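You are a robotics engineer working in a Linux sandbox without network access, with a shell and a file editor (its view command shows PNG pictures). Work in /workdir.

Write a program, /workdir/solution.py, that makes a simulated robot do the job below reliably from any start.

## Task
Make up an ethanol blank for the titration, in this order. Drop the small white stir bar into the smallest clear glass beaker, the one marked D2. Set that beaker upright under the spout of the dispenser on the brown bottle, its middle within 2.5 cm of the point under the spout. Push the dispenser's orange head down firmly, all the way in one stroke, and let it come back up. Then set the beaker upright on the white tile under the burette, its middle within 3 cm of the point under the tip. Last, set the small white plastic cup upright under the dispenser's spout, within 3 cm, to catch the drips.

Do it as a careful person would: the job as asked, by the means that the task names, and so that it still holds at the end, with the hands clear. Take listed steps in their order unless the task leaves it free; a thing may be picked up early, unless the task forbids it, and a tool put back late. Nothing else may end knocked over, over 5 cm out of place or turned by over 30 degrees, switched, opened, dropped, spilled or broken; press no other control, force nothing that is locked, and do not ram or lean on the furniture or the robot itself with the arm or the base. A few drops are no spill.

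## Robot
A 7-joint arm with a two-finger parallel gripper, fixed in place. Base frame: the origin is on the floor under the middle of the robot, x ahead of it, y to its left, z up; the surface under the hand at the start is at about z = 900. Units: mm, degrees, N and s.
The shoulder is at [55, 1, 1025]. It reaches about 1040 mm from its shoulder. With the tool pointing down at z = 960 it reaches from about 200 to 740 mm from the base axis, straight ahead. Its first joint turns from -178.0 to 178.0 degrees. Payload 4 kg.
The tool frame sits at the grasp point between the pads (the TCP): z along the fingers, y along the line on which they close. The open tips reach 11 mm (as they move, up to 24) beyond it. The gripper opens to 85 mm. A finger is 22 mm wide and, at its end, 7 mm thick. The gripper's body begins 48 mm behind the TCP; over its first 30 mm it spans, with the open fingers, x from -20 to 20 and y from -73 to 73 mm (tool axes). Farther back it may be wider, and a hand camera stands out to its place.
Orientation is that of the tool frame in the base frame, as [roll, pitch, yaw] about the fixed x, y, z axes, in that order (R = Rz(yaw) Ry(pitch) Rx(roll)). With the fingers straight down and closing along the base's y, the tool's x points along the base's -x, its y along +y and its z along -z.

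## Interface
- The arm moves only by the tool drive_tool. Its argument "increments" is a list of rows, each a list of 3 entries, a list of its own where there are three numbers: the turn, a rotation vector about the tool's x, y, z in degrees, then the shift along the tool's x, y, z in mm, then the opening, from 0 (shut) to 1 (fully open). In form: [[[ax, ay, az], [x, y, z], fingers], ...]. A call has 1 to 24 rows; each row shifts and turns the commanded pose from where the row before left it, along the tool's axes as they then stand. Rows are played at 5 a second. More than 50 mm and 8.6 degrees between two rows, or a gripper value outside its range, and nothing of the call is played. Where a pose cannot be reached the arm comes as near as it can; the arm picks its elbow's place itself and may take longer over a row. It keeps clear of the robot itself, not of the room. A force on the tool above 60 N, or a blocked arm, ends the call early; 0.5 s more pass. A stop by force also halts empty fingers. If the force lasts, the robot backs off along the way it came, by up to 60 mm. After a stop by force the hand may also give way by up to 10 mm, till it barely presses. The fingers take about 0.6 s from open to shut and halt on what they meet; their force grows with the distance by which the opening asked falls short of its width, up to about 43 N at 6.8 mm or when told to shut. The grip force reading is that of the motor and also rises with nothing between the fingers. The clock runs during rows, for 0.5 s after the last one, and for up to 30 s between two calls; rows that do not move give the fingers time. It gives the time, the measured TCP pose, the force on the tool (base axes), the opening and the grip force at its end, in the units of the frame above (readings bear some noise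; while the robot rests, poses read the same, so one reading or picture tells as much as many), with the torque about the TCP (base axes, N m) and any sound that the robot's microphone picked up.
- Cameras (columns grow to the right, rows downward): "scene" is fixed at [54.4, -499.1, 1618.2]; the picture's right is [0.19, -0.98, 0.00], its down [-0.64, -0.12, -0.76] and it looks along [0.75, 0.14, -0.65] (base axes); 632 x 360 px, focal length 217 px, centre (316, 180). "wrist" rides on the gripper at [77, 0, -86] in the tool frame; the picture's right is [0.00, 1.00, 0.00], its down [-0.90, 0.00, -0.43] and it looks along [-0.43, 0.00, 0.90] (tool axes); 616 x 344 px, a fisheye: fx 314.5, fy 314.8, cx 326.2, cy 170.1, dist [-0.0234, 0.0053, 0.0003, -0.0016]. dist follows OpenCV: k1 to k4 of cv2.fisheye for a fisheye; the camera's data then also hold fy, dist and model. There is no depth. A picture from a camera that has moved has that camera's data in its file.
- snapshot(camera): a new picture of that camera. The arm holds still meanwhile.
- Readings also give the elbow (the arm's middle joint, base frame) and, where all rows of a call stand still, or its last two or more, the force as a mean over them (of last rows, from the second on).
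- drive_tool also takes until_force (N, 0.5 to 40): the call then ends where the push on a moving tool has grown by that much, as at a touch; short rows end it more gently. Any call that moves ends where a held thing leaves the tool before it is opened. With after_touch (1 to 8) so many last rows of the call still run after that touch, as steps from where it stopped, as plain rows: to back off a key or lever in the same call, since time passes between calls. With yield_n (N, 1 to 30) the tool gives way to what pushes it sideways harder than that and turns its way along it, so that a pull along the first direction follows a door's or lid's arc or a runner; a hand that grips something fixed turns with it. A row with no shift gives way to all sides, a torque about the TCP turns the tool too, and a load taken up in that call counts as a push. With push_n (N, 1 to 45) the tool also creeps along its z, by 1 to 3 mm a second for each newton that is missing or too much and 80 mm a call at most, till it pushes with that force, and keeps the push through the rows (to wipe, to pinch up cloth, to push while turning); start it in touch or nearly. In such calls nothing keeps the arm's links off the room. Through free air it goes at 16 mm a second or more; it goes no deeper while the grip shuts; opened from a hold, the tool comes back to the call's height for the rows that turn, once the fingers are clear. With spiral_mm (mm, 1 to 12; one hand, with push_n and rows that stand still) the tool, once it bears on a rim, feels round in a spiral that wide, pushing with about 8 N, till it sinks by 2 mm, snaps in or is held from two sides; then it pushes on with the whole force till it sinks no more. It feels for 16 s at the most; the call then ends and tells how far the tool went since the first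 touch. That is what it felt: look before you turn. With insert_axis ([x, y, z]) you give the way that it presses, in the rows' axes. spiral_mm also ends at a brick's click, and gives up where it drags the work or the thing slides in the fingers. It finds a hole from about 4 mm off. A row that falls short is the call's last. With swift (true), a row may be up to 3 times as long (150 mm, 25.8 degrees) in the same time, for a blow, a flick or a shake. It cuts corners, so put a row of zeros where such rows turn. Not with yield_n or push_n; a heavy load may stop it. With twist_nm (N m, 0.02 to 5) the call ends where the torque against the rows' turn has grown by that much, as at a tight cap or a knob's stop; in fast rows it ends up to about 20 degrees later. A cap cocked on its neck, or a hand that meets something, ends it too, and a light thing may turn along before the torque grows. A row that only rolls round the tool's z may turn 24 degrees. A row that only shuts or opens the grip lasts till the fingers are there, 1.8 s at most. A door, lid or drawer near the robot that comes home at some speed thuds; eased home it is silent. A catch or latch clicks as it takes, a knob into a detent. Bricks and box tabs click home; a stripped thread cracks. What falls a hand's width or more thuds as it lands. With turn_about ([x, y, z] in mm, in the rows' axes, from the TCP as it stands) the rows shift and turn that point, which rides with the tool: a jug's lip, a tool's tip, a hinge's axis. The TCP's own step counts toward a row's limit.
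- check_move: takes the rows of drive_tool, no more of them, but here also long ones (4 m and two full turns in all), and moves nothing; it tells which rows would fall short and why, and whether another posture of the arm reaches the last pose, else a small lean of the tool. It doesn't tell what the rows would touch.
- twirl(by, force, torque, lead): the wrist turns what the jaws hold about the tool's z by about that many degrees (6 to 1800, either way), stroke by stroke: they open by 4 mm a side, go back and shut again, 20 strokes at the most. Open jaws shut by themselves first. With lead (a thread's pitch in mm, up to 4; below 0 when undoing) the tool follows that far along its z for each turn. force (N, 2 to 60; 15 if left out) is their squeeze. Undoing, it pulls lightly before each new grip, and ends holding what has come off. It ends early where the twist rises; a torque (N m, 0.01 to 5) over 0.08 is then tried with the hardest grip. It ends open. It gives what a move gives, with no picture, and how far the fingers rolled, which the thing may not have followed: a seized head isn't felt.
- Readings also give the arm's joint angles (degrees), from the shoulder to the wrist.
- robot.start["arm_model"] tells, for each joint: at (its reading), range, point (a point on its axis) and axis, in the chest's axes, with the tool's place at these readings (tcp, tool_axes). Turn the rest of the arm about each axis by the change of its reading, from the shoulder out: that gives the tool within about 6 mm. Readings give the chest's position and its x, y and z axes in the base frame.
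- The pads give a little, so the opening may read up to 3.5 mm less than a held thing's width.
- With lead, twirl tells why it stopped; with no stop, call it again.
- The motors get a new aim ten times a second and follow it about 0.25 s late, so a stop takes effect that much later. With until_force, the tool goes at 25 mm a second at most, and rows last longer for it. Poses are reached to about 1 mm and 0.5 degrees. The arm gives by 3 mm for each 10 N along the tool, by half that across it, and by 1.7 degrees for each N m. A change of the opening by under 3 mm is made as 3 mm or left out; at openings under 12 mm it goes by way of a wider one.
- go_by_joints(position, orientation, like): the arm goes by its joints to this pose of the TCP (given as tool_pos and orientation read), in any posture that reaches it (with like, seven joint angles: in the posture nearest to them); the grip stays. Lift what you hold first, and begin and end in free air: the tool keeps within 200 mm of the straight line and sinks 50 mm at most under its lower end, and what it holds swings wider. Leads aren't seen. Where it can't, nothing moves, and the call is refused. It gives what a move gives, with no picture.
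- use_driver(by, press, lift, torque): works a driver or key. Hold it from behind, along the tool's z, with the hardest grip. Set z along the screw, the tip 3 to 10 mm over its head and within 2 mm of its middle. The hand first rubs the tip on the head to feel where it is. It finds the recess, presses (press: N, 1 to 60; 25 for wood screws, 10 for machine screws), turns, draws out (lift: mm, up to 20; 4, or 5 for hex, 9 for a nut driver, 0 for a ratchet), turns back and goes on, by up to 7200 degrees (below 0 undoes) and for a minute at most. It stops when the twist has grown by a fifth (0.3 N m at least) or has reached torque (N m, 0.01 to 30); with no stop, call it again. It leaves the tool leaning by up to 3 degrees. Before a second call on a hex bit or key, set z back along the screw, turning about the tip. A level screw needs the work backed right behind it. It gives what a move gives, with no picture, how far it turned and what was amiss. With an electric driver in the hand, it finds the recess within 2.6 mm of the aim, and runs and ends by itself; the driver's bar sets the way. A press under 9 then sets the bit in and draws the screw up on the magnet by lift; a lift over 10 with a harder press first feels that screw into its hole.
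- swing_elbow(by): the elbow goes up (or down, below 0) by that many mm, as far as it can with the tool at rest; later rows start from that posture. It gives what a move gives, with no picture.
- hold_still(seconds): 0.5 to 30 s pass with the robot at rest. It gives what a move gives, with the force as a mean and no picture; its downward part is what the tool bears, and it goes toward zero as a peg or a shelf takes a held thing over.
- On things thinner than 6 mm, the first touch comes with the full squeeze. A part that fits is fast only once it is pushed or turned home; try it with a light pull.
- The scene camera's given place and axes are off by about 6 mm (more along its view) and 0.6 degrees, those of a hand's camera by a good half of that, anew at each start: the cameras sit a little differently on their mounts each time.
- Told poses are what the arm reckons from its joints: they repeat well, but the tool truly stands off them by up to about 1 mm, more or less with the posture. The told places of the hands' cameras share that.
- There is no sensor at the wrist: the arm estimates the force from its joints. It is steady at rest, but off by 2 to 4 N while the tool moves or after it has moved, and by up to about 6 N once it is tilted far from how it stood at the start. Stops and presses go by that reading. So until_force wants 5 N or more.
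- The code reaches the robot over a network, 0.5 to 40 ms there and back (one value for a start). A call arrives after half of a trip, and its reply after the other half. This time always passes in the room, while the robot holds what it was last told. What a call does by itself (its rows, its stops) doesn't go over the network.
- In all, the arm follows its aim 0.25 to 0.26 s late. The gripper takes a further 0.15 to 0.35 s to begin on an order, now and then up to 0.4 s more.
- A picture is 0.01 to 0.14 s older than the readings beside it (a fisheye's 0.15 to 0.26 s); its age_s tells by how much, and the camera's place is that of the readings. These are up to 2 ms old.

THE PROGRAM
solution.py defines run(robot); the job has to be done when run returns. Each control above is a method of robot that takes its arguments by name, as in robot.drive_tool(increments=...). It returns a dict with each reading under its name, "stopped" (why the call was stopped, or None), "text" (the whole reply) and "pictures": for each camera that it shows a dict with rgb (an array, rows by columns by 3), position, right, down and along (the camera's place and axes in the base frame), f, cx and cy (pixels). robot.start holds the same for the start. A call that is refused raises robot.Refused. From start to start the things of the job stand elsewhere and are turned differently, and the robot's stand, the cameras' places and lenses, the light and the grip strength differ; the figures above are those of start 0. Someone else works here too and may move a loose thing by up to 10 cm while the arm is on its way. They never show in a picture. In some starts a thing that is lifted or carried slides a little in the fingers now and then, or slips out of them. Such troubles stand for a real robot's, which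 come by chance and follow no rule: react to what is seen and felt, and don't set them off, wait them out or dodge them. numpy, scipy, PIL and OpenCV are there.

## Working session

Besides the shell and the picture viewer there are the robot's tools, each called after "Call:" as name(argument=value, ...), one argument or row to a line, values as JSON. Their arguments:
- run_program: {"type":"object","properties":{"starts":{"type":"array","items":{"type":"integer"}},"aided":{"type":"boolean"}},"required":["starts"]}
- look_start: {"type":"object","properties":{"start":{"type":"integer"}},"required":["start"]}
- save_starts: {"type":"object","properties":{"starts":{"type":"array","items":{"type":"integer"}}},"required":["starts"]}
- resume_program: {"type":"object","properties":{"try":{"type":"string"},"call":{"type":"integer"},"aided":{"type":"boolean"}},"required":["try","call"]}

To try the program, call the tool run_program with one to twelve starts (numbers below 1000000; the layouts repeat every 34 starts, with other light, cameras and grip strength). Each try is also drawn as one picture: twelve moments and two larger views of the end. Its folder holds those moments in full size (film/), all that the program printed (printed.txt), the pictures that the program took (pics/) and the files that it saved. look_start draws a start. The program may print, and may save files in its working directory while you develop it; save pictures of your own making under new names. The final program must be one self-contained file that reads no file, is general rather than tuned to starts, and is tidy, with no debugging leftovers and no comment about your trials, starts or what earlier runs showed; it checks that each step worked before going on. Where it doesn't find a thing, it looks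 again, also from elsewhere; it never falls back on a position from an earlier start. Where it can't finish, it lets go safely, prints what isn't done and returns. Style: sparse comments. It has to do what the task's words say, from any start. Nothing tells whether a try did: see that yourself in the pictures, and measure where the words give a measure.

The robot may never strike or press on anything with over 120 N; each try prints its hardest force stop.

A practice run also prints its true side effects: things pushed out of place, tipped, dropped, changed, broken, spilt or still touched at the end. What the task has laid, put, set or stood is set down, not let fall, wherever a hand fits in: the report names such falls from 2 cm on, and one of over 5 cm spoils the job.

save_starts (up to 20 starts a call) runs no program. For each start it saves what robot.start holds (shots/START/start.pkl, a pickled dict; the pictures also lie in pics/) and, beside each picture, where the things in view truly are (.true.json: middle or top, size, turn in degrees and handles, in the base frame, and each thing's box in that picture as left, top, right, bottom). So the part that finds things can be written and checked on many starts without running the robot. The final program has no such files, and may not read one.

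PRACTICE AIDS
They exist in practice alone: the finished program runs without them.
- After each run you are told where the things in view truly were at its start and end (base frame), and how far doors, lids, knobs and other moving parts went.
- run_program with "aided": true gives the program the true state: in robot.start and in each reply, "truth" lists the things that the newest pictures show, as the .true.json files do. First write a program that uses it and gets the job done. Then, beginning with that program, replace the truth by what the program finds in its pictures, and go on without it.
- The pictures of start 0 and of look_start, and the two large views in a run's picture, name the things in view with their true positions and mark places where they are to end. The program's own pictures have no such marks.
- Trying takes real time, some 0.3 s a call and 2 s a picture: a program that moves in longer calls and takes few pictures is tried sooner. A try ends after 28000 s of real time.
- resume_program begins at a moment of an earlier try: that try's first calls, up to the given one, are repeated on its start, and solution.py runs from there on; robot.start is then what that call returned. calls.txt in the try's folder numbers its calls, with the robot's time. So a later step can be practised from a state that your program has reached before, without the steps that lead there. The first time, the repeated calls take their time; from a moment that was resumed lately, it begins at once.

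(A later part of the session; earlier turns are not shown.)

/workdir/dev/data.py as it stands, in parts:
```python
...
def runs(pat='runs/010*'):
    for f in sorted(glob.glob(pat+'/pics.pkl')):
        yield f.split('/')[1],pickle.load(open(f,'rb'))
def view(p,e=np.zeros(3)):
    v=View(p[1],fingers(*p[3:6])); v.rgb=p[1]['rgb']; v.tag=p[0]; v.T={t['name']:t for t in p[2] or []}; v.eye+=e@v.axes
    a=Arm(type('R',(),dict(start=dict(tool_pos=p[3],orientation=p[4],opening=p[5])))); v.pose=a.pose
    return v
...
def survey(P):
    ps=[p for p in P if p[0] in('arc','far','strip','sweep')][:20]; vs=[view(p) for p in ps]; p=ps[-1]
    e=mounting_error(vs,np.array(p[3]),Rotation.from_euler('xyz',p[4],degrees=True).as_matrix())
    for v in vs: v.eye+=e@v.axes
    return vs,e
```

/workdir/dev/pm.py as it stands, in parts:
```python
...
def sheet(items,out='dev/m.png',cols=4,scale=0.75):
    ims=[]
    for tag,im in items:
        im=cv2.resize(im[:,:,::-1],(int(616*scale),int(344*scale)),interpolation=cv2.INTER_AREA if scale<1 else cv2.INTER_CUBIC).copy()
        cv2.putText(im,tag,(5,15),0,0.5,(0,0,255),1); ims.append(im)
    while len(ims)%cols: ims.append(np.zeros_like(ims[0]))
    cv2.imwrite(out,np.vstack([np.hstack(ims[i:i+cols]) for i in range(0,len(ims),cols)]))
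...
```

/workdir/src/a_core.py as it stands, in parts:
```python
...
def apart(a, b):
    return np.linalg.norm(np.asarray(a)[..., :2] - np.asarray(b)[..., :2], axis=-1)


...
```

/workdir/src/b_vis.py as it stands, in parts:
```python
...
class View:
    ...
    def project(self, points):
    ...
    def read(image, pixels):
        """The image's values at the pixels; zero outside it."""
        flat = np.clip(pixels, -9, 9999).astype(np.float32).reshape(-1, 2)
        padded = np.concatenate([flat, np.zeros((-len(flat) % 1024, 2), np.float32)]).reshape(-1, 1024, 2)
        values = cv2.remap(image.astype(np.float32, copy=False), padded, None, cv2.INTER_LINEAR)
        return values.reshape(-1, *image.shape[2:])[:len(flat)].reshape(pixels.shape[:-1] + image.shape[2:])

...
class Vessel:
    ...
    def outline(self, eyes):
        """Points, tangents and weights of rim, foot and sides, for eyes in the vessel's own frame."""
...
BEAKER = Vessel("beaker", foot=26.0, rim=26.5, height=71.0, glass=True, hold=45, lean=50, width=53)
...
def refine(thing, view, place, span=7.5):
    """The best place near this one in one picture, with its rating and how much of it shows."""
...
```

```bash
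cd /workdir && cat src/b_vis.py
```

```text
# ---------------------------------------------------------------- pictures

def blur(image, sigma):
    return cv2.GaussianBlur(image, (0, 0), sigma)


def disc(radius):
    return cv2.getStructuringElement(cv2.MORPH_ELLIPSE, (2 * radius + 1, 2 * radius + 1))


def grow(mask, radius):
    return cv2.dilate(mask.astype(np.uint8), disc(radius)) > 0


def shrink(mask, radius):
    return cv2.erode(mask.astype(np.uint8), disc(radius)) > 0


class View:
    """A picture of the hand's fisheye, balanced so that the bench is white, and its edges."""

    def __init__(self, picture, fingers):
        self.eye = np.array(picture["position"], np.float32)
        self.axes = np.array([picture[key] for key in ("right", "down", "along")], np.float32)
        self.focal = np.array([picture["f"], picture.get("fy", picture["f"])], np.float32)
        self.centre = np.array([picture["cx"], picture["cy"]], np.float32)
        self.dist = [float(k) for k in picture["dist"]]
        rgb = np.asarray(picture["rgb"], np.float32)
        grey = rgb.mean(2)
        plain = (np.ptp(rgb, axis=2) < 0.2 * grey) & (grey > 60) & (rgb.max(2) < 252)
        white = np.median(rgb[plain & (grey >= np.percentile(grey[plain], 60))], axis=0)
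        red, green, blue = np.moveaxis(np.log(blur(rgb, 0.8) / white + 0.15), 2, 0)
        self.light = (red + green + blue) / 3
        self.teal = blur((green + blue) / 2 - red, 0.8)
        self.yellow = blur((red + green) / 2 - blue, 0.8)
        self.orange = (red - green > 0.3) & (green - blue > 0.12) & (red > -0.45)

        hand = np.zeros(grey.shape, np.uint8)
        for *point, radius in fingers:
            size = radius * self.focal[0] / np.linalg.norm(point - self.eye)
            cv2.circle(hand, np.round(self.project(np.array(point))).astype(int), int(1.3 * size + 12), 1, -1)
        hand = shrink(grow((hand > 0) & (self.light < -0.45), 9), 9)
        rows, columns = np.indices(grey.shape)
        lens = np.hypot(columns - self.centre[0], rows - self.centre[1]) < 1.03 * self.focal[0]
        self.valid = lens & ~grow(hand, 5)

        dx, dy = (cv2.Sobel(np.dstack([self.light, self.teal, self.yellow]), cv2.CV_32F, *order) / 8
                  for order in ((1, 0), (0, 1)))
        along = (dx * dx - dy * dy).sum(2) + 2j * (dx * dy).sum(2)
        self.slope = np.sqrt(np.abs(along))
        self.noise = max(float(np.median(self.slope[self.valid & (self.light > -0.2)])), 0.002)
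        normal = 2000 * np.sqrt(along)
        thin = cv2.Canny(normal.real.astype(np.int16), normal.imag.astype(np.int16),
                         4000 * self.noise, 6000 * self.noise, L2gradient=True) > 0
        field = along / (self.slope ** 2 + (3 * self.noise) ** 2) * (thin & self.valid)
        field = np.dstack([field.real, field.imag]).astype(np.float32)
        self.edges = {}
        for sigma in (1.2, 3.0):
            smooth = blur(field, sigma) * sigma * 2.5
            self.edges[sigma] = smooth / np.maximum(np.linalg.norm(smooth, axis=2, keepdims=True), 1)
        self.ridges = cv2.morphologyEx(self.light, cv2.MORPH_TOPHAT, disc(13))

    def plain(self):
        """Wide, even, colourless areas: bare bench, or a wall behind."""
        rough = (self.slope > max(4.5 * self.noise, 0.014)) | (self.light < -0.6) | ~self.valid
        rough |= (np.abs(self.teal) > 0.09) | (np.abs(self.yellow) > 0.09)
        rough |= np.linalg.norm(self.edges[1.2], axis=2) > 0.45
        depth = cv2.distanceTransform((~rough).astype(np.uint8), cv2.DIST_L2, 3)
        labels, _ = ndimage.label(depth > 10)
        return grow(np.isin(labels, np.unique(labels[depth > 24])), 9) & ~rough

    def project(self, points):
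        x, y, z = np.moveaxis((np.asarray(points, np.float32) - self.eye) @ self.axes.T, -1, 0)
        radius = np.sqrt(x * x + y * y) + 1e-6
        angle = np.minimum(np.arctan2(radius, z), 1.4)
        square = angle * angle
        k1, k2, k3, k4 = self.dist
        scale = angle * (1 + square * (k1 + square * (k2 + square * (k3 + square * k4)))) / radius
        return np.stack([x * scale, y * scale], -1) * self.focal + self.centre

    def ray(self, pixel):
        bent = np.array([[(pixel - self.centre) / self.focal]], float)
        return unit(np.append(cv2.fisheye.undistortPoints(bent, np.eye(3), np.array(self.dist)), 1) @ self.axes)

    def turned(self, rotation, pivot):
        """The same picture, as if the whole scene had been turned about the pivot."""
        other = copy.copy(self)
        other.eye = (pivot + rotation.apply(self.eye - pivot)).astype(np.float32)
        other.axes = rotation.apply(self.axes).astype(np.float32)
        return other

    @staticmethod
    def read(image, pixels):
        """The image's values at the pixels; zero outside it."""
        flat = np.clip(pixels, -9, 9999).astype(np.float32).reshape(-1, 2)
        padded = np.concatenate([flat, np.zeros((-len(flat) % 1024, 2), np.float32)]).reshape(-1, 1024, 2)
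        values = cv2.remap(image.astype(np.float32, copy=False), padded, None, cv2.INTER_LINEAR)
        return values.reshape(-1, *image.shape[2:])[:len(flat)].reshape(pixels.shape[:-1] + image.shape[2:])

    def at(self, image, points):
        return self.read(image, self.project(points))

    def traces(self, points, tangents, sigma):
        """How well edges run along the tangents at the points, and where that can be seen."""
        pixels = self.project(points)
        u, v = np.moveaxis(self.project(points + tangents) - pixels, -1, 0)
        field = self.read(self.edges[sigma], pixels)
        match = (field[..., 0] * (v * v - u * u) - field[..., 1] * 2 * u * v) / (u * u + v * v + 1e-9)
        return match, self.read(self.valid, pixels)


def mounting_error(views, position, frame):
    """How far the hand camera stands off its told place, judged by the open pads' corners."""
    view = views[-1]
    dark = shrink(grow(np.percentile([v.light for v in views], 70, axis=0) < -0.55, 1), 1)
    corners = position + np.array([[(-11, y, 7.8), (11, y, 7.8)] for y in (-43.2, 43.2)]) @ frame.T
    seen = []
    for (column, row), inner in zip(view.project(corners[:, 1]).astype(int), (np.max, np.min)):
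        rows, columns = np.nonzero(dark[row - 35:row + 75, column - 45:column + 45])
        if not len(rows):
            return np.zeros(3)
        seen.append((inner(columns) + column - 45, rows.min() + row - 35))

    def misfit(error):
        pixels = view.project(corners - error @ view.axes)
        return np.append(np.column_stack([pixels[:, 0, 0], pixels[:, 1, 1]]) - seen, error / 4)

    slopes = np.column_stack([(misfit(step) - misfit(-step)) / 2 for step in np.eye(3)])
    error = np.linalg.lstsq(slopes, -misfit(np.zeros(3)))[0]
    return error if np.linalg.norm(error) < 12 else np.zeros(3)


# ---------------------------------------------------------------- loose things
# A place is (x, y, z, turn): the middle of the thing's foot, and the bar's direction.

class Vessel:
    step, turns, enough, surely = 6, (0,), 0.5, 0.04

    def __init__(self, name, foot, rim, height, glass, hold, lean, width):
        self.name, self.foot, self.rim, self.height, self.glass = name, foot, rim, height, glass
        self.hold, self.lean, self.width = hold, lean, width

    def outline(self, eyes):
        """Points, tangents and weights of rim, foot and sides, for eyes in the vessel's own frame."""
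        taper = (self.rim - self.foot) / self.height
        limit = (self.foot + taper * eyes[:, 2]) / (np.hypot(eyes[:, 0], eyes[:, 1]) + 1e-6)
        side = np.degrees(np.arccos(np.clip(limit, -1, 1)))[:, None]
        ring, rise = np.arange(-172.5, 180, 15), np.linspace(0.15, 0.85, 6)
        angles = np.hstack([np.tile(ring, (len(eyes), 2)), side.repeat(6, 1), -side.repeat(6, 1)])
        out = heading((bearing(eyes, (0, 0))[:, None] + angles).astype(np.float32))
        heights = self.height * np.concatenate([np.ones(24), np.zeros(24), rise, rise])[:, None]
        points = out * (self.foot + taper * heights) + UP * heights
        tangents = np.hstack([out[:, :48, [1, 0, 2]] * [-1, 1, 0], UP + taper * out[:, 48:]])
        front, through = np.abs(ring) < side, 0.25 * self.glass
        weights = np.hstack([np.where(front | (eyes[:, 2:] > self.height), 1, through),
                             np.where(front, 0.8, through),
                             np.clip(1.3 - 1.5 * limit, 0, 1.2)[:, None].repeat(12, 1)])
        return points, tangents, weights / weights.sum(1, keepdims=True), out[:, :24]

    def likely(self, view, points):
        return view.at(grow(view.valid, 15), points + UP * self.height) > 0

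    def rate(self, view, places, sigma):
        points, tangents, weights, out = self.outline(view.eye - places[:, :3])
        points = points + places[:, None, :3]
        match, seen = view.traces(points, tangents, sigma)
        cover = (weights * seen).sum(1)
        shape = (weights * seen * match).sum(1) / (cover + 0.03)
        tint, rim = view.teal if self.glass else view.yellow, points[:, :24]
        inset = 0.5 if self.glass else 3
        contrast = np.clip(view.at(tint, rim - inset * out) - view.at(tint, rim + 7 * out), -0.06, 0.06)
        contrast = (contrast * seen[:, :24]).sum(1) / (seen[:, :24].sum(1) + 1)
        from_above = np.clip((view.eye[2] - places[:, 2] - self.height - 40) / 60, 0, 1)
        colour = np.clip(0.6 + 0.4 * contrast / (0.018 if self.glass else 0.03), 0.3, 1)
        return shape * (1 - from_above * (1 - colour)), cover


class Bar:
    name, height, length = "stir bar", 10, 35
    step, turns, enough, surely = 3, tuple(range(0, 180, 15)), 0.5, 0.2

    def likely(self, view, points):
        centres = points + UP * self.height / 2
        return (view.at(view.ridges * view.valid, centres) > 0.03) & (view.at(view.light, centres) > -0.5)

    def rate(self, view, places, sigma):
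        centres, along = places[:, :3] + UP * self.height / 2, heading(places[:, 3])
        across = unit(np.cross(along, view.eye - centres))

        def spots(lengths, widths):
            a, b = (x.ravel()[:, None] for x in np.meshgrid(lengths, widths))
            return centres[:, None] + a * along[:, None] + b * across[:, None]

        stations = np.linspace(-13, 13, 5)
        pixels = view.project(spots(stations, (-8, 0, 8)))
        left, core, right = view.read(view.light, pixels).reshape(-1, 3, 5).swapaxes(0, 1)
        ends = view.at(view.light, spots((-22.5, 22.5), (0,)))
        ridge = np.clip(np.minimum(core - left, core - right) / 0.07, -1, 1).mean(1)
        ended = np.clip((core[:, [0, -1]] - ends) / 0.04, -1, 1).mean(1)
        sides, seen = view.traces(spots(stations, (-4.7, 4.7)), along[:, None], sigma)
        caps, _ = view.traces(spots((-17.3, 17.3), (-1.5, 1.5)), across[:, None], sigma)
        around = view.at(view.light, spots((-25, 0, 25), (-17, 17)))
        plain = np.clip(1.5 - np.median(np.abs(around - core.mean(1, keepdims=True) + 0.08), 1) / 0.3, 0, 1)
        even = np.clip(1.3 - np.ptp(core, axis=1) / 0.5, 0, 1)
        neutral = np.clip(1.6 - np.abs(view.read(view.yellow, pixels[:, 5:10])).mean(1) / 0.08, 0, 1)
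        shape = 0.35 * ridge + 0.25 * ended + 0.28 * sides.mean(1) + 0.12 * caps.mean(1)
        return shape * plain * even * neutral * (seen.min(1) > 0.5), seen.mean(1) ** 2


BEAKER = Vessel("beaker", foot=26.0, rim=26.5, height=71.0, glass=True, hold=45, lean=50, width=53)
CUP = Vessel("cup", foot=19.8, rim=25.4, height=44.5, glass=False, hold=29, lean=45, width=50)
BAR = Bar()


def refine(thing, view, place, span=7.5):
    """The best place near this one in one picture, with its rating and how much of it shows."""
    for reach, step, twist, sigma in ((span, 2.5, 8, 3.0), (3, 1.5, 4, 1.2), (0.7, 0.7, 2, 1.2)):
        turns = (-twist, 0, twist) if len(thing.turns) > 1 else (0,)
        places = place + lattice(spread(reach, step), spread(reach, step), (0,), turns)
        rating, cover = thing.rate(view, places, sigma)
        best = np.argmax(rating * np.sqrt(cover))
        place = places[best]
    return place, rating[best], cover[best]


def search(thing, views, middle, span, allowed=None):
    """Places of the thing on the surface round `middle`, best first, each with its support."""
    offsets = spread(span, thing.step)
    cells = middle + lattice(offsets, offsets, (0,))
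    inside = (apart(cells, middle) <= span) & (allowed(cells) if allowed else True)
    votes, turn, top = np.zeros((3, len(cells)), np.float32)
    for view in views:
        index = np.flatnonzero(inside & thing.likely(view, cells))
        vote = np.zeros(len(cells), np.float32)
        for degrees in thing.turns if len(index) else ():
            rating, cover = thing.rate(view, np.column_stack([cells[index], np.full(len(index), degrees)]), 3.0)
            vote[index] = np.maximum(vote[index], cover * np.maximum(rating - 0.2, 0))
            turn[vote > top] = degrees
            top = np.maximum(top, vote)
        votes += cv2.dilate(vote.reshape(len(offsets), -1), disc(7 // thing.step)).ravel()
    votes += top / 4
    found = []
    for _ in range(10 if span > 200 else 4):
        best = np.argmax(votes)
        if votes[best] <= 0:
            break
        votes[apart(cells, cells[best]) < 18] = 0
        fits = [refine(thing, view, np.append(cells[best], turn[best])) for view in views]
        places, ratings, covers = map(np.array, zip(*fits))
        support = covers * np.maximum(ratings - thing.enough, -0.12)
        weights = np.maximum(support, 1e-6) / [np.sum((view.eye - cells[best]) ** 2) for view in views]
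        found.append((support.sum(), np.average(places, 0, weights)))
    return sorted(found, key=lambda item: -item[0])


def pose_in_hand(vessel, view, grasp):
    """How far the held vessel has sunk in the fingers, and how far it has swung about their line."""
    ahead = heading(bearing(grasp) + grasp[3])
    shifts = lattice(spread(18, 3), np.arange(-42, 22, 3))
    places = np.zeros((len(shifts), 4))
    places[:, :3] = grasp[:3] + (3 + shifts[:, :1]) * ahead + (shifts[:, 1:] - vessel.hold - 2) * UP
    fits = []
    for tilt in range(-60, 61, 6):
        rotation = Rotation.from_rotvec(tilt * np.cross(UP, ahead), degrees=True)
        rating, cover = vessel.rate(view.turned(rotation, grasp[:3]), places, 3.0)
        moved = (np.abs(shifts).max(1) > 6) | (abs(tilt) > 6)
        score = rating * np.sqrt(cover) - 0.06 * moved
        fits.append((score.max(), -shifts[np.argmax(score), 1], tilt))
    return max(fits)[1:]


# ---------------------------------------------------------------- fixtures

def orange_rays(view):
    """The view, ray and angular size of each orange patch that shows whole."""
    mask = grow(shrink(view.orange & view.valid, 2), 2)
    _, _, boxes, middles = cv2.connectedComponentsWithStats(mask.astype(np.uint8))
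    return [(view, view.ray(middle), np.sqrt(area) / view.focal[0])
            for (left, top, width, height, area), middle in zip(boxes[1:], middles[1:])
            if area > 150 and min(left, top, mask.shape[1] - left - width, mask.shape[0] - top - height) > 0]


def find_head(views):
    """Middle of the dispenser's orange head, where the rays to it from several pictures meet."""
    rays = [ray for view in views for ray in orange_rays(view)]

    def meet(group):
        across = [np.eye(3) - np.outer(ray, ray) for _, ray, _ in group]
        return np.linalg.lstsq(sum(across), sum(a @ view.eye for a, (view, _, _) in zip(across, group)))[0]

    def agreeing(point):
        return [(view, ray, size) for view, ray, size in rays
                if np.linalg.norm(np.cross(point - view.eye, ray)) < 14 and 28 < size * (point - view.eye) @ ray < 65]

    points = [meet(pair) for pair in combinations(rays, 2) if pair[0][0] is not pair[1][0]]
    group = max((agreeing(point) for point in points if point[2] > BENCH + 200), key=len, default=[])
    return meet(group) if len(group) > 1 else None


def find_spout(views, head):
    """The point of the bench under the spout, a white tube that arcs out from below the head."""
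    knots = np.array([(40, -78), (100, -70), (120, -77), (131, -88), (135, -105), (135, -133)], float)
    curve = np.column_stack([np.interp(np.linspace(0, 1, 24), (0, 0.45, 0.6, 0.7, 0.8, 1), k) for k in knots.T])
    shapes = lattice(np.arange(0, 360, 1.0), np.arange(0.8, 1.21, 0.02), (-6, -3, 0, 3, 6))
    out = heading(shapes[:, 0]) * shapes[:, 1:2]
    points = head + out[:, None] * curve[:, :1] + UP * (curve[:, 1] + shapes[:, 2:])[..., None]
    tangents = unit(np.gradient(points, axis=1))
    scores = []
    for view in views:
        if view.at(view.valid, head - 80 * UP) > 0.5:
            aside = 7 * unit(np.cross(tangents, points - view.eye))
            core, left, right = (view.at(view.light, points + side * aside) for side in (0, -1, 1))
            ridge = np.clip((core - np.maximum(left, right)) / 0.12, 0, 1) * (core > -0.3)
            scores.append((ridge * view.at(view.valid, points)).mean(1))
    if len(scores) < 2:
        return None
    score = np.sort(scores, 0)[-3:].mean(0) - np.abs(shapes[:, 1] - 1)
    best = np.argmax(score)
    return np.append(head[:2] + out[best, :2] * curve[-1, 0], BENCH) if score[best] > 0.45 else None


def find_burette(views):
    """The point of the bench under the burette, an upright blue line."""
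    heights = np.linspace(265, 400, 10)[:, None] * UP
    tints = [cv2.morphologyEx(np.clip(-view.yellow, 0, 0.3) * view.valid, cv2.MORPH_TOPHAT, disc(16))
             for view in views]
    middle = np.array([400.0, 0.0, BENCH])
    for span, step in ((800, 8), (16, 1)):
        cells = middle + lattice(spread(span, step), spread(span, step), (0,))
        votes = np.sort([np.sort(view.at(blur(tint, 1 + step / 2), cells[:, None] + heights), 1)[:, 3:8].mean(1)
                         for view, tint in zip(views, tints)], 0)
        best = np.argmax(votes[:-1].sum(0) + votes[-2])
        middle = cells[best]
    return middle if votes[-2, best] > 0.07 else None


class Ground:
    """The bench and what stands on it: whatever is left where no picture shows a plain surface behind."""
    CELL, LAYER, CORNER, SHAPE = 5, 10, np.array([-500.0, -950.0]), (300, 380)

    def __init__(self, views):
        self.cells = self.CORNER + self.CELL * np.stack(np.indices(self.SHAPE), -1)
        masks = [view.plain().astype(np.float32) for view in views]

        def free(points, height):
            points = np.column_stack([points, np.full(len(points), BENCH + height)])
            return np.max([view.at(mask, points) for view, mask in zip(views, masks)], 0) > 0.5

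        labels, _ = ndimage.label(free(self.cells.reshape(-1, 2), 0).reshape(self.SHAPE))
        areas = np.bincount(labels[(apart(self.cells, SHOULDER) < 600) & (labels > 0)], minlength=1)
        if areas.max() < 2000:
            raise Failed("the bench is not to be seen")
        self.bench = self.hull(labels == np.argmax(areas))
        self.insets = self.CELL * (ndimage.distance_transform_edt(self.bench)
                                   - ndimage.distance_transform_edt(~self.bench))
        self.heights = np.zeros(self.SHAPE)
        blocked = shrink(self.bench, 2) & (labels == 0)
        for height in range(self.LAYER, 301, self.LAYER):
            self.heights[blocked] = height
            if blocked.any():
                blocked[blocked] = ~free(self.cells[blocked], height)
        self.gaps = None

    def hull(self, mask):
        corners = cv2.convexHull(cv2.findNonZero(mask.astype(np.uint8)))
        return cv2.fillConvexPoly(np.zeros(self.SHAPE, np.uint8), corners, 1) > 0

    def settle(self, known):
        """Leave out flat things and the known ones (point, radius), and wall in what was not seen."""
        taken = np.any([apart(self.cells, point) < radius for point, radius in known], 0)
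        heights = ndimage.grey_opening(np.where(taken, 0, self.heights), footprint=disc(2))
        heights[~grow(heights > 70, 4)] = 0
        heights[~grow(self.hull(self.bench | taken | (apart(self.cells, SHOULDER) < 400)), 7)] = np.inf
        self.heights = heights
        empty = heights[..., None] <= self.LAYER * np.arange(45)
        self.gaps = ndimage.distance_transform_edt(empty, (self.CELL, self.CELL, self.LAYER)).astype(np.float32)

    def gap(self, points):
        index = (points - [*self.CORNER, BENCH]) / [self.CELL, self.CELL, self.LAYER]
        return ndimage.map_coordinates(self.gaps, np.moveaxis(index, -1, 0), order=1, mode="nearest")

    def inset(self, points):
        """How far the points lie in from the edge of the bench."""
        index = (points[..., :2] - self.CORNER) / self.CELL
        return ndimage.map_coordinates(self.insets, np.moveaxis(index, -1, 0), order=1, mode="nearest")
```

```bash
cd /workdir && cat src/c_job.py; cat dev/spy.py dev/data.py dev/pm.py dev/v14.py
```

```text
# ---------------------------------------------------------------- the job

class Job:
    SWEEPS = ((320, 1215, -5, (-75, -50, -25, 0, 25, 50, 75)),
              (300, 1215, -33, (75, 50, 25, 0, -25, -50, -75)),
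              (370, 1300, -66, (-80, -55, -30, -5, 20, 45)))
    CARRY, APPROACH = 25, 85

    def __init__(self, robot):
        self.arm, self.room = Arm(robot), Room()
        self.places, self.guesses = {}, {}
        self.head = self.spot = self.tile = self.mounting = self.held = None

    # -------- moving and looking

    def spheres(self):
        hand = hand_spheres(self.arm.width)
        if not isinstance(self.held, Vessel):
            return hand
        up = self.arm.frame.T @ UP
        return np.vstack([hand] + [(*((h - self.held.hold) * up), 31) for h in (18, self.held.height - 15)])

    def travel(self, goal, step=30):
        """Go to the pose round everything known; says whether the hand got there."""
        path, lack = self.room.route(self.arm.pose, goal, self.spheres(), laden=self.held is not None)
        return lack == 0 and not self.arm.follow(path, step)

    def withdraw(self, distance=APPROACH):
        """Draw the open hand away from whatever stands between or beside its fingers."""
        pose, hand = self.arm.pose, hand_spheres(self.arm.width)
        goals = [shifted(backed(pose, back * distance), up * distance * UP) for back, up in ((1, 0), (0.6, 0.5), (0, 0.8))]
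        self.arm.line(min(goals, key=lambda goal: self.room.judge(np.linspace(pose, goal, 7)[1:], hand)[0]), 12)

    def look(self):
        picture = self.arm.picture()
        fingers = hand_spheres(self.arm.width)[:34]
        fingers[:, :3] = self.arm.position + fingers[:, :3] @ self.arm.frame.T
        view = View(picture, fingers)
        if self.mounting is not None:
            view.eye += self.mounting @ view.axes
        return view

    def look_at(self, point, avoid, slants=(0, 15, 30, 45), distances=(220, 290)):
        """A picture of the point from a roomy place that is not near the eyes to avoid."""
        options = []
        for turn, slant, distance in product(range(-90, 91, 30), slants, distances):
            direction = bearing(point) + turn
            eye = point + distance * (np.cos(np.radians(slant)) * UP - np.sin(np.radians(slant)) * heading(direction))
            frame = axes(facing(eye, direction + 180, -slant - 19))
            pose = facing(eye - frame @ [77, 0, -86], direction + 180, -slant - 19)
            cramped, gap = self.room.judge([pose], self.spheres())
            if gap > 10 and all(np.linalg.norm(eye - other) > 70 for other in avoid):
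                options.append((cramped + abs(turn) / 60 + slant / 20 + distance / 70, pose, eye))
        for _, pose, eye in sorted(options, key=lambda option: option[0])[:4]:
            if self.travel(pose):
                avoid.append(eye)
                break
        return self.look()

    def sweep(self, radius, height, lean, bearings):
        poses = [np.array([*(SHOULDER + radius * heading(degrees))[:2], height, 180, lean]) for degrees in bearings]
        if not self.travel(poses[0]):
            raise Failed("the hand cannot get up to look round")
        views = [self.look()]
        for pose in poses[1:]:
            self.arm.line(pose, 35)
            views.append(self.look())
        return views

    def survey(self, aside=0):
        """Look over the whole bench; chart it and note where the loose things seem to be."""
        near, middle, far = (self.sweep(radius, height, lean, np.add(bearings, aside))
                             for radius, height, lean, bearings in self.SWEEPS)
        views = near + middle + far
        if self.mounting is None:
            self.mounting = mounting_error(views, self.arm.position, self.arm.frame)
            for view in views:
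                view.eye += self.mounting @ view.axes
        if self.head is None:
            self.head = find_head(far)
        if self.spot is None and self.head is not None:
            self.spot = find_spout(far, self.head)
        if self.tile is None:
            self.tile = find_burette(far)
        if self.spot is None or self.tile is None:
            return False
        self.note_fixtures()
        ground = Ground(views)
        known = [(self.head, 110), (self.spot, 40), (self.tile, 60)]
        for thing in (BEAKER, CUP, BAR):
            found = search(thing, near + middle, np.append(SHOULDER[:2], BENCH), 740,
                           lambda cells: (ground.inset(cells) > -12) & (apart(cells, self.head) > 85))
            self.guesses[thing] = [place for support, place in found[:4] if support > 0]
            if thing is not BAR and self.guesses[thing]:
                self.note(thing, self.guesses[thing][0])
                known.append((self.places[thing], thing.rim + 12))
        ground.settle(known)
        self.room.ground = ground
        return True

    def note_fixtures(self):
        (x, y, z), spot, tile = self.head, self.spot[:2], self.tile[:2]
        self.room.solids.update({
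            "bottle": [(x, y, 67, BENCH, z - 105), (x, y, 27, BENCH, z + 15)],
            "spout": [(*spot, 7, z - 140, z - 80)] + [(*(spot + ((x, y) - spot) * s), 22, z - 88, z - 64)
                                                       for s in (0.15, 0.4, 0.65)],
            "burette": [(*tile, 6, 1085, 1125), (*tile, 42, 1120, 1155), (*tile, 18, 1120, 1800),
                        (*tile, 45, 1320, 1400)]})

    def note(self, thing, place):
        self.places[thing] = place
        if thing is not BAR:
            self.room.solids[thing] = [(*place[:2], thing.rim + 1, BENCH, place[2] + thing.height + 1)]

    def spot_in(self, view, thing, around, span):
        """Where the picture plainly shows the thing within the span, or None."""
        levels = (BENCH, BENCH + TILE) if apart(around, self.tile) < 230 else (BENCH,)
        found = [fit for level in levels for fit in search(thing, [view], np.append(around[:2], level), span)[:1]]
        support, place = max(found, key=lambda fit: fit[0], default=(0, None))
        return place if support > thing.surely else None

    def find(self, thing):
        """The thing's place, as seen from close by just now."""
        for aside in (None, 12, -12):
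            if aside is not None:
                self.survey(aside)
            guesses = [self.places[thing]] if aside is None and thing in self.places else self.guesses[thing]
            for guess in guesses:
                eyes = []
                for _ in range(3):
                    view = self.look_at(guess[:3] + thing.height / 2 * UP, eyes)
                    place = self.spot_in(view, thing, guess, 135)
                    if place is not None:
                        self.note(thing, place)
                        if apart(place, guess) < 35:
                            return place
                        guess, eyes = place, []
        raise Failed(f"the {thing.name} is not to be found" + ("" if thing is BAR else " standing upright"))

    # -------- stir bar

    def bar_grasp(self, place):
        options = []
        for flip, skew in product((0, 180), range(-45, 46, 15)):
            opening = 30 + abs(skew) ** 2 / 130
            pose = facing(place[:3] + (tip_reach(0) + 1.5) * UP, place[3] + flip + skew, 0)
            cramped, gap = self.room.judge(np.linspace(pose, backed(pose, 75), 8), hand_spheres(opening))
            options.append((cramped + (skew / 14) ** 2 + abs(pose[3] - 180) / 100, gap, opening, pose))
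        return min(options, key=lambda option: option[0])[1:]

    def make_room(self, place):
        """Stand the vessel nearest to the place a little farther off."""
        vessel = min((BEAKER, CUP), key=lambda v: apart(self.places.get(v, np.full(2, np.inf)), place))
        here = self.find(vessel)
        spots = here[:3] + lattice(spread(150, 15), spread(150, 15), (0,))
        others = [columns for name, columns in self.room.solids.items() if name is not vessel]
        gaps = [self.room.ground.gap(spots + 30 * UP), 2 * self.room.ground.inset(spots), apart(spots, place) - 20,
                apart(spots, self.spot) - 20, apart(spots, self.tile) - 100]
        gaps += [column_gaps(spots[:, None] + 30 * UP, 0, columns) for columns in others]
        self.move(vessel, spots[np.argmax(np.minimum(np.min(gaps, 0), 120) - apart(spots, here) / 10)], 20)

    def pick_bar(self):
        place = self.find(BAR)
        gap, opening, grasp = self.bar_grasp(place)
        if gap < 4:
            self.make_room(place)
            return False
        self.arm.grip(opening)
        if not self.travel(backed(grasp, 75)):
            return False
        place = self.spot_in(self.look(), BAR, place, 15)
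        if place is None:
            return False
        grasp = shifted(grasp, np.append(place[:2] - grasp[:2], 0))
        self.arm.line(backed(grasp, 15), 15)
        self.arm.line(grasp, 4, until_force=12)
        if 6 < self.arm.grip(0) < 15:
            self.held = BAR
        else:
            self.arm.grip(opening)
        self.arm.line(backed(grasp, 100), 15)
        return self.held is BAR

    def lower_bar(self):
        """Bring the held bar just inside the beaker's rim; says whether it got there."""
        for _ in range(4):
            place = self.places[BEAKER]
            mouth = place[:3] + (BEAKER.height + tip_reach(0) - 13) * UP
            options = [np.array([*mouth, swing, 0]) for swing in range(30, 331, 10)]
            pose = min(options, key=lambda pose: abs(pose[3] - self.arm.pose[3]) / 100 + self.room.judge(
                np.linspace(pose, backed(pose, 55), 6), hand_spheres(16), BEAKER)[0])
            if not self.travel(backed(pose, 55), 20) or self.arm.width < 6:
                return False
            seen = self.spot_in(self.look(), BEAKER, place, 15)
            if seen is None:
                self.find(BEAKER)
                continue
            self.note(BEAKER, seen)
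            pose = shifted(pose, np.append(seen[:2] - place[:2], 0))
            if self.arm.line(backed(pose, 22), 10) or self.arm.width < 6:
                return False
            self.arm.line(pose, 3, until_force=6)
            return True
        return False

    def bar_is_in(self):
        eyes = []
        for _ in range(3):
            view = self.look_at(self.places[BEAKER][:3] + 10 * UP, eyes, slants=(0, 10, 20))
            beaker = self.spot_in(view, BEAKER, self.places[BEAKER], 135)
            if beaker is not None:
                self.note(BEAKER, beaker)
                if any(support > 0 for support, _ in search(BAR, [view], beaker[:3] + 4 * UP, 9)):
                    return True
        return False

    def drop_bar(self):
        self.find(BEAKER)
        for _ in range(7):
            if not self.pick_bar():
                continue
            inside = self.lower_bar()
            if not inside and self.arm.width > 6:
                raise Failed("the hand cannot get over the beaker")
            self.held = None
            self.places[BAR] = np.append(self.arm.position[:2], (BENCH, 0))
            self.arm.grip(16)
            self.arm.line(shifted(self.arm.pose, max(1050 - self.arm.position[2], 5) * UP), 12)
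            self.arm.grip(FULL)
            if apart(self.arm.position, self.places[BEAKER]) < 60 and self.bar_is_in():
                return
        raise Failed("the stir bar does not get into the beaker")

    # -------- vessels

    def grasps(self, vessel, place):
        """Ways to hold the vessel at this place, each with how cramped it is."""
        options = []
        for direction in range(0, 360, 10):
            pose = backed(facing(place[:3] + vessel.hold * UP, direction, vessel.lean), 3)
            swept = [*np.linspace(pose, backed(pose, self.APPROACH), 7), shifted(pose, self.CARRY * UP)]
            cramped, gap = self.room.judge(swept, hand_spheres(FULL), vessel)
            options.append((cramped + 100 * (gap < 0), pose))
        return options

    def plan_move(self, vessel, place, target):
        """The grasp, the level path at carrying height and the pose of release."""
        picks, puts = self.grasps(vessel, place), self.grasps(vessel, target)
        up = axes(picks[0][1]).T @ UP
        laden = np.vstack([hand_spheres(vessel.width)] + [(*((h - vessel.hold) * up), 31) for h in (18, vessel.height - 15)])
        pairs = sorted(((a + b + abs(pick[3] - put[3]) / 40, pick, put) for (a, pick), (b, put) in product(picks, puts)),
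                       key=lambda pair: pair[0])
        plans = []
        for cost, pick, put in pairs:
            if any(abs(pick[3] - plan[1][3]) + abs(put[3] - plan[3][3]) < 35 for plan in plans):
                continue
            height = max(pick[2], put[2]) + self.CARRY
            ends = [shifted(pose, (height - pose[2]) * UP) for pose in (pick, put)]
            path, lack = self.room.route(*ends, laden, vessel, laden=True, level=True)
            margins = self.room.margins(path, laden, vessel, laden=True).min(0)
            plans.append((cost + crowding(margins) + 100 * lack, pick, path, put))
            if margins.min() > 15 or len(plans) == 6:
                break
        return min(plans, key=lambda plan: plan[0])[1:]

    def slid(self):
        if self.arm.width < self.held.width - 5:
            return "lost"
        sunk, tilt = pose_in_hand(self.held, self.look(), self.arm.pose)
        return "slid" if abs(sunk) > 9 or abs(tilt) > 12 else None

    def release(self):
        """Set the held vessel down where it is, upright, and draw the hand away."""
        vessel, surface = self.held, BENCH
        if self.arm.width > vessel.width - 5:
            sunk, tilt = pose_in_hand(vessel, self.look(), self.arm.pose)
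            if abs(tilt) > 12:
                self.right(tilt)
            lowest = BENCH + vessel.hold - 14 + min(sunk, 0)
            self.arm.line(shifted(self.arm.pose, (lowest - self.arm.position[2]) * UP), 3, rows=24, until_force=6)
        self.held = None
        self.arm.grip(FULL)
        self.note(vessel, np.append(self.arm.position[:2], (surface, 0)))
        self.withdraw()

    def right(self, tilt):
        """Lean the hand so that the vessel, swung by this angle, hangs upright again."""
        pose, options = self.arm.pose, []
        ahead = heading(bearing(pose) + pose[3])
        for back, share in product((0, 30, 60, 90), (1, 0.7, 0.4)):
            moved = shifted(pose, -back * ahead)
            leant = np.append(moved[:4], np.clip(pose[4] - share * tilt, 0, 58))
            swept = np.vstack([np.linspace(pose, moved, 4), np.linspace(moved, leant, 5)])
            cramped, gap = self.room.judge(swept, self.spheres(), self.held)
            options.append((cramped + back / 20 + 30 * (1 - share) + 100 * (gap < 2), swept))
        self.arm.follow(min(options, key=lambda option: option[0])[1], 8)

    def move(self, vessel, target, tolerance):
        """Stand the vessel on the target, and see that it stands there."""
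        for _ in range(8):
            place = self.find(vessel)
            if apart(place, target) < tolerance:
                return
            pick, path, put = self.plan_move(vessel, place, target)
            self.arm.grip(FULL)
            if not self.travel(backed(pick, self.APPROACH)):
                continue
            seen = self.spot_in(self.look(), vessel, place, 12)
            if seen is None:
                continue
            pick = shifted(pick, np.append(seen[:2] - place[:2], 0) / 2)
            if self.arm.line(pick, 10) or abs(self.arm.grip(vessel.width - 8.5) - vessel.width) > 4:
                self.arm.grip(FULL)
                self.withdraw()
                continue
            self.held = vessel
            if not self.arm.line(path[0], 8):
                self.arm.follow(path, 15, rows=6, watch=self.slid)
            self.release()
        raise Failed(f"the {vessel.name} does not get to its place")

    # -------- dispenser

    def head_is_up(self):
        eyes = []
        for _ in range(3):
            view = self.look_at(self.head, eyes, slants=(50, 60))
            if any(np.linalg.norm(np.cross(self.head - view.eye, ray)) < 10 for _, ray, _ in orange_rays(view)):
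                return True
        return False

    def dispense(self):
        if not self.head_is_up():
            raise Failed("the dispenser's head is not where it was seen")
        self.arm.grip(0)
        options = [facing(self.head + 60 * UP - 9 * heading(bearing(self.head) + turn),
                          bearing(self.head) + turn + 180, -45) for turn in range(-45, 46, 15)]
        above = min(options, key=lambda pose: abs(pose[3] - 180) / 30 + self.room.judge(
            np.linspace(pose, shifted(pose, -50 * UP), 4), hand_spheres(0), "bottle")[0])
        if not self.travel(shifted(above, 20 * UP)) or self.arm.line(above, 8):
            raise Failed("the hand cannot get over the dispenser's head")
        stopped = self.arm.line(shifted(above, -70 * UP), 5, rows=24, until_force=30)
        depth = above[2] - self.arm.position[2]
        self.arm.line(shifted(above, 20 * UP), 8)
        self.arm.grip(FULL)
        if not stopped or not 38 < depth < 60:
            raise Failed("the dispenser's head did not go down by a whole stroke")
        if not self.head_is_up():
            raise Failed("the dispenser's head did not come back up")

    # -------- all of it

    def prepare(self):
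        self.arm.unfold()
        if not any(self.survey(aside) for aside in (0, 12, -12)):
            raise Failed("the dispenser's spout or the burette is not to be found")

    def finish(self):
        self.move(BEAKER, self.tile + TILE * UP, 18)
        self.move(CUP, self.spot, 18)

    def let_go(self):
        if self.held is BAR:
            self.arm.line(shifted(self.arm.pose, (BENCH + 26 - self.arm.position[2]) * UP), 5, rows=24, until_force=6)
            self.held = None
            self.arm.grip(20)
            self.withdraw()
        elif self.held:
            self.release()


def run(robot):
    job = Job(robot)
    steps = [("look over the bench", job.prepare),
             ("drop the stir bar into the beaker", job.drop_bar),
             ("set the beaker under the spout", lambda: job.move(BEAKER, job.spot, 10)),
             ("push the dispenser's head", job.dispense),
             ("set the beaker on the tile", lambda: job.move(BEAKER, job.tile + TILE * UP, 12)),
             ("set the cup under the spout", lambda: job.move(CUP, job.spot, 12)),
             ("see that both still stand in place", job.finish)]
    for index, (_, step) in enumerate(steps):
        try:
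            step()
        except (Failed, robot.Refused) as reason:
            job.let_go()
            print(f"Stopped: {reason}. Not done: {'; '.join(name for name, _ in steps[index:])}.")
            return
    print("Done.")

import pickle, time
VESSEL = {"beaker": dict(r=27, h=72, grip=45, lean=50, w=50), "sample cup": dict(r=27, h=45, grip=29, lean=45, w=48)}
CARRY = 25

class Spy:
    def __init__(s, robot):
        s.robot = robot; s.start = robot.start; s.T = {}; s.last = robot.start; s.log = []; s.n = 0; s.note(robot.start, "start"); s.pics = []; s.tag = ""
    def note(s, r, what):
        for t in r.get("truth", []):
            old = s.T.get(t["name"]); s.T[t["name"]] = t
            if old and t["name"] in ("stir bar", "beaker", "sample cup") and (np.abs(np.subtract(old["centre"], t["centre"])).max() > 0 or old["tilt"] != t["tilt"]):
                print("     ~", t["name"], t["centre"], "tilt", t["tilt"], "yaw", t["yaw"], "rel", np.subtract(t["centre"], s.last["tool_pos"]).round())
    def __getattr__(s, name):
        def call(**k):
            r = getattr(s.robot, name)(**k); s.n += 1
            if "tool_pos" in r: s.last = r
            if name == "snapshot":
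                s.pics.append((s.tag, {a: b for a, b in r["pictures"][k["camera"]].items()}, r.get("truth"), s.last["tool_pos"], s.last["orientation"], s.last["opening"]))
            elif name != "check_move":
                print("  #%d %s t=%.1f" % (s.n, name, r["time_s"]), r["tool_pos"], "open", r["opening"], r["grip_force"], "F", r["contact_force"], "q", np.round(r["joint angles"]).astype(int).tolist(), (r["stopped"] or "")[:70], "elbow", np.round(r["elbow"]).astype(int).tolist(), [(k, v) for k, v in r.items() if k not in s.start and k not in ("stopped", "text") and "turn about" not in k])
            s.note(r, name)
            return r
        return call

def run(robot):
    import sys
    sys.stdout = open("log.txt", "w", buffering=1)
    robot = Spy(robot)
    try:
        job(robot)
    except Failed as e:
        print("FAILED", e)
    pickle.dump(robot.pics, open("pics.pkl", "wb"))

import pickle,glob,numpy as np,cv2,sys
exec(open('src/a_core.py').read()+open('src/b_vis.py').read()+open('src/c_job.py').read())
def fingers(pos,ori,opening):
    R=Rotation.from_euler('xyz',ori,degrees=True).as_matrix(); s=hand_spheres(opening)[:34]
    return np.column_stack([np.array(pos)+s[:,:3]@R.T,s[:,3]])
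def runs(pat='runs/010*'):
    for f in sorted(glob.glob(pat+'/pics.pkl')):
        yield f.split('/')[1],pickle.load(open(f,'rb'))
def view(p,e=np.zeros(3)):
    v=View(p[1],fingers(*p[3:6])); v.rgb=p[1]['rgb']; v.tag=p[0]; v.T={t['name']:t for t in p[2] or []}; v.eye+=e@v.axes
    a=Arm(type('R',(),dict(start=dict(tool_pos=p[3],orientation=p[4],opening=p[5])))); v.pose=a.pose
    return v
def truth(P):
    T={}
    for p in P:
        for t in p[2] or []: T.setdefault(t['name'],t)
    return T
def survey(P):
    ps=[p for p in P if p[0] in('arc','far','strip','sweep')][:20]; vs=[view(p) for p in ps]; p=ps[-1]
    e=mounting_error(vs,np.array(p[3]),Rotation.from_euler('xyz',p[4],degrees=True).as_matrix())
    for v in vs: v.eye+=e@v.axes
    return vs,e
import sys,pickle,cv2,numpy as np,glob
def sheet(items,out='dev/m.png',cols=4,scale=0.75):
    ims=[]
    for tag,im in items:
        im=cv2.resize(im[:,:,::-1],(int(616*scale),int(344*scale)),interpolation=cv2.INTER_AREA if scale<1 else cv2.INTER_CUBIC).copy()
        cv2.putText(im,tag,(5,15),0,0.5,(0,0,255),1); ims.append(im)
    while len(ims)%cols: ims.append(np.zeros_like(ims[0]))
    cv2.imwrite(out,np.vstack([np.hstack(ims[i:i+cols]) for i in range(0,len(ims),cols)]))
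if __name__=='__main__':
    P=pickle.load(open(glob.glob(f'runs/{sys.argv[1]}*/pics.pkl')[0],'rb'))
    sel=eval(sys.argv[2]) if len(sys.argv)>2 else range(len(P))
    sheet([(f'{i} {P[i][0]}',P[i][1]['rgb']) for i in sel if i<len(P)],cols=int(sys.argv[3]) if len(sys.argv)>3 else 4,scale=float(sys.argv[4]) if len(sys.argv)>4 else 0.75)
exec(open('dev/data.py').read())
for name,P in runs('runs/010*'):
    vs,e=survey(P); s=name[9:]+' '; s2='   '
    for p in P:
        w=p[0].split(' ',1)
        if len(w)<2: continue
        V={'beaker':BEAKER,'sample cup':CUP,'spot':BEAKER,'tile':BEAKER}.get(w[1]); n='sample cup' if V is CUP else 'beaker'
        if p[0] in('bar low','bar high'): V,n=BAR,'stir bar'
        if V is None: continue
        v=view(p,e)
        if w[0] in('grip','carried'): s2+=f' {w[0][0]}{V.name[0]}{tuple(int(x) for x in pose_in_hand(V,v,v.pose))}'
        elif w[0] in('pre','over','bar') and n in v.T:
            c=np.array(v.T[n]['centre']); c[2]=v.T[n]['foot_top_z'][0]
            f=search(V,[v],c,12); g=[x for x in search(V,[v],c,135,lambda cells:apart(cells,c)>35) if apart(x[1],c)>25]
            s+=' | %s%s %.2f e%.0f f%.2f'%(w[0][:2],V.name[0],f[0][0],apart(f[0][1],c),g[0][0] if g else -1)
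    print(s);print(s2)
```

```bash
cd /workdir && cat > dev/v15.py <<'EOF'
exec(open('dev/data.py').read())
sys.path.insert(0,'dev'); from pm import sheet
items=[]
for name,P in runs('runs/010*'):
    vs,e=survey(P)
    for p in P:
        if p[0]!='pre beaker': continue
        v=view(p,e)
        if 'beaker' not in v.T: continue
        c=np.array(v.T['beaker']['centre']); c[2]=v.T['beaker']['foot_top_z'][0]
        pl,r,cov=refine(BEAKER,v,np.append(c,0.))
        im=np.ascontiguousarray(v.rgb).copy()
        pts,_,w,_=BEAKER.outline((v.eye-pl[:3])[None])
        for q,ww in zip(v.project(pts[0]+pl[:3]),w[0]):
            cv2.circle(im,tuple(int(round(x)) for x in q),0,(255,0,0),-1)
        items.append((f'{name[9:]} r{r:.2f} c{cov:.2f} e{apart(pl,c):.0f} z{c[2]:.0f}',im))
sheet(items[:12],cols=3,scale=1.0)
print(len(items))
EOF
python dev/v15.py
```

```text
24
```

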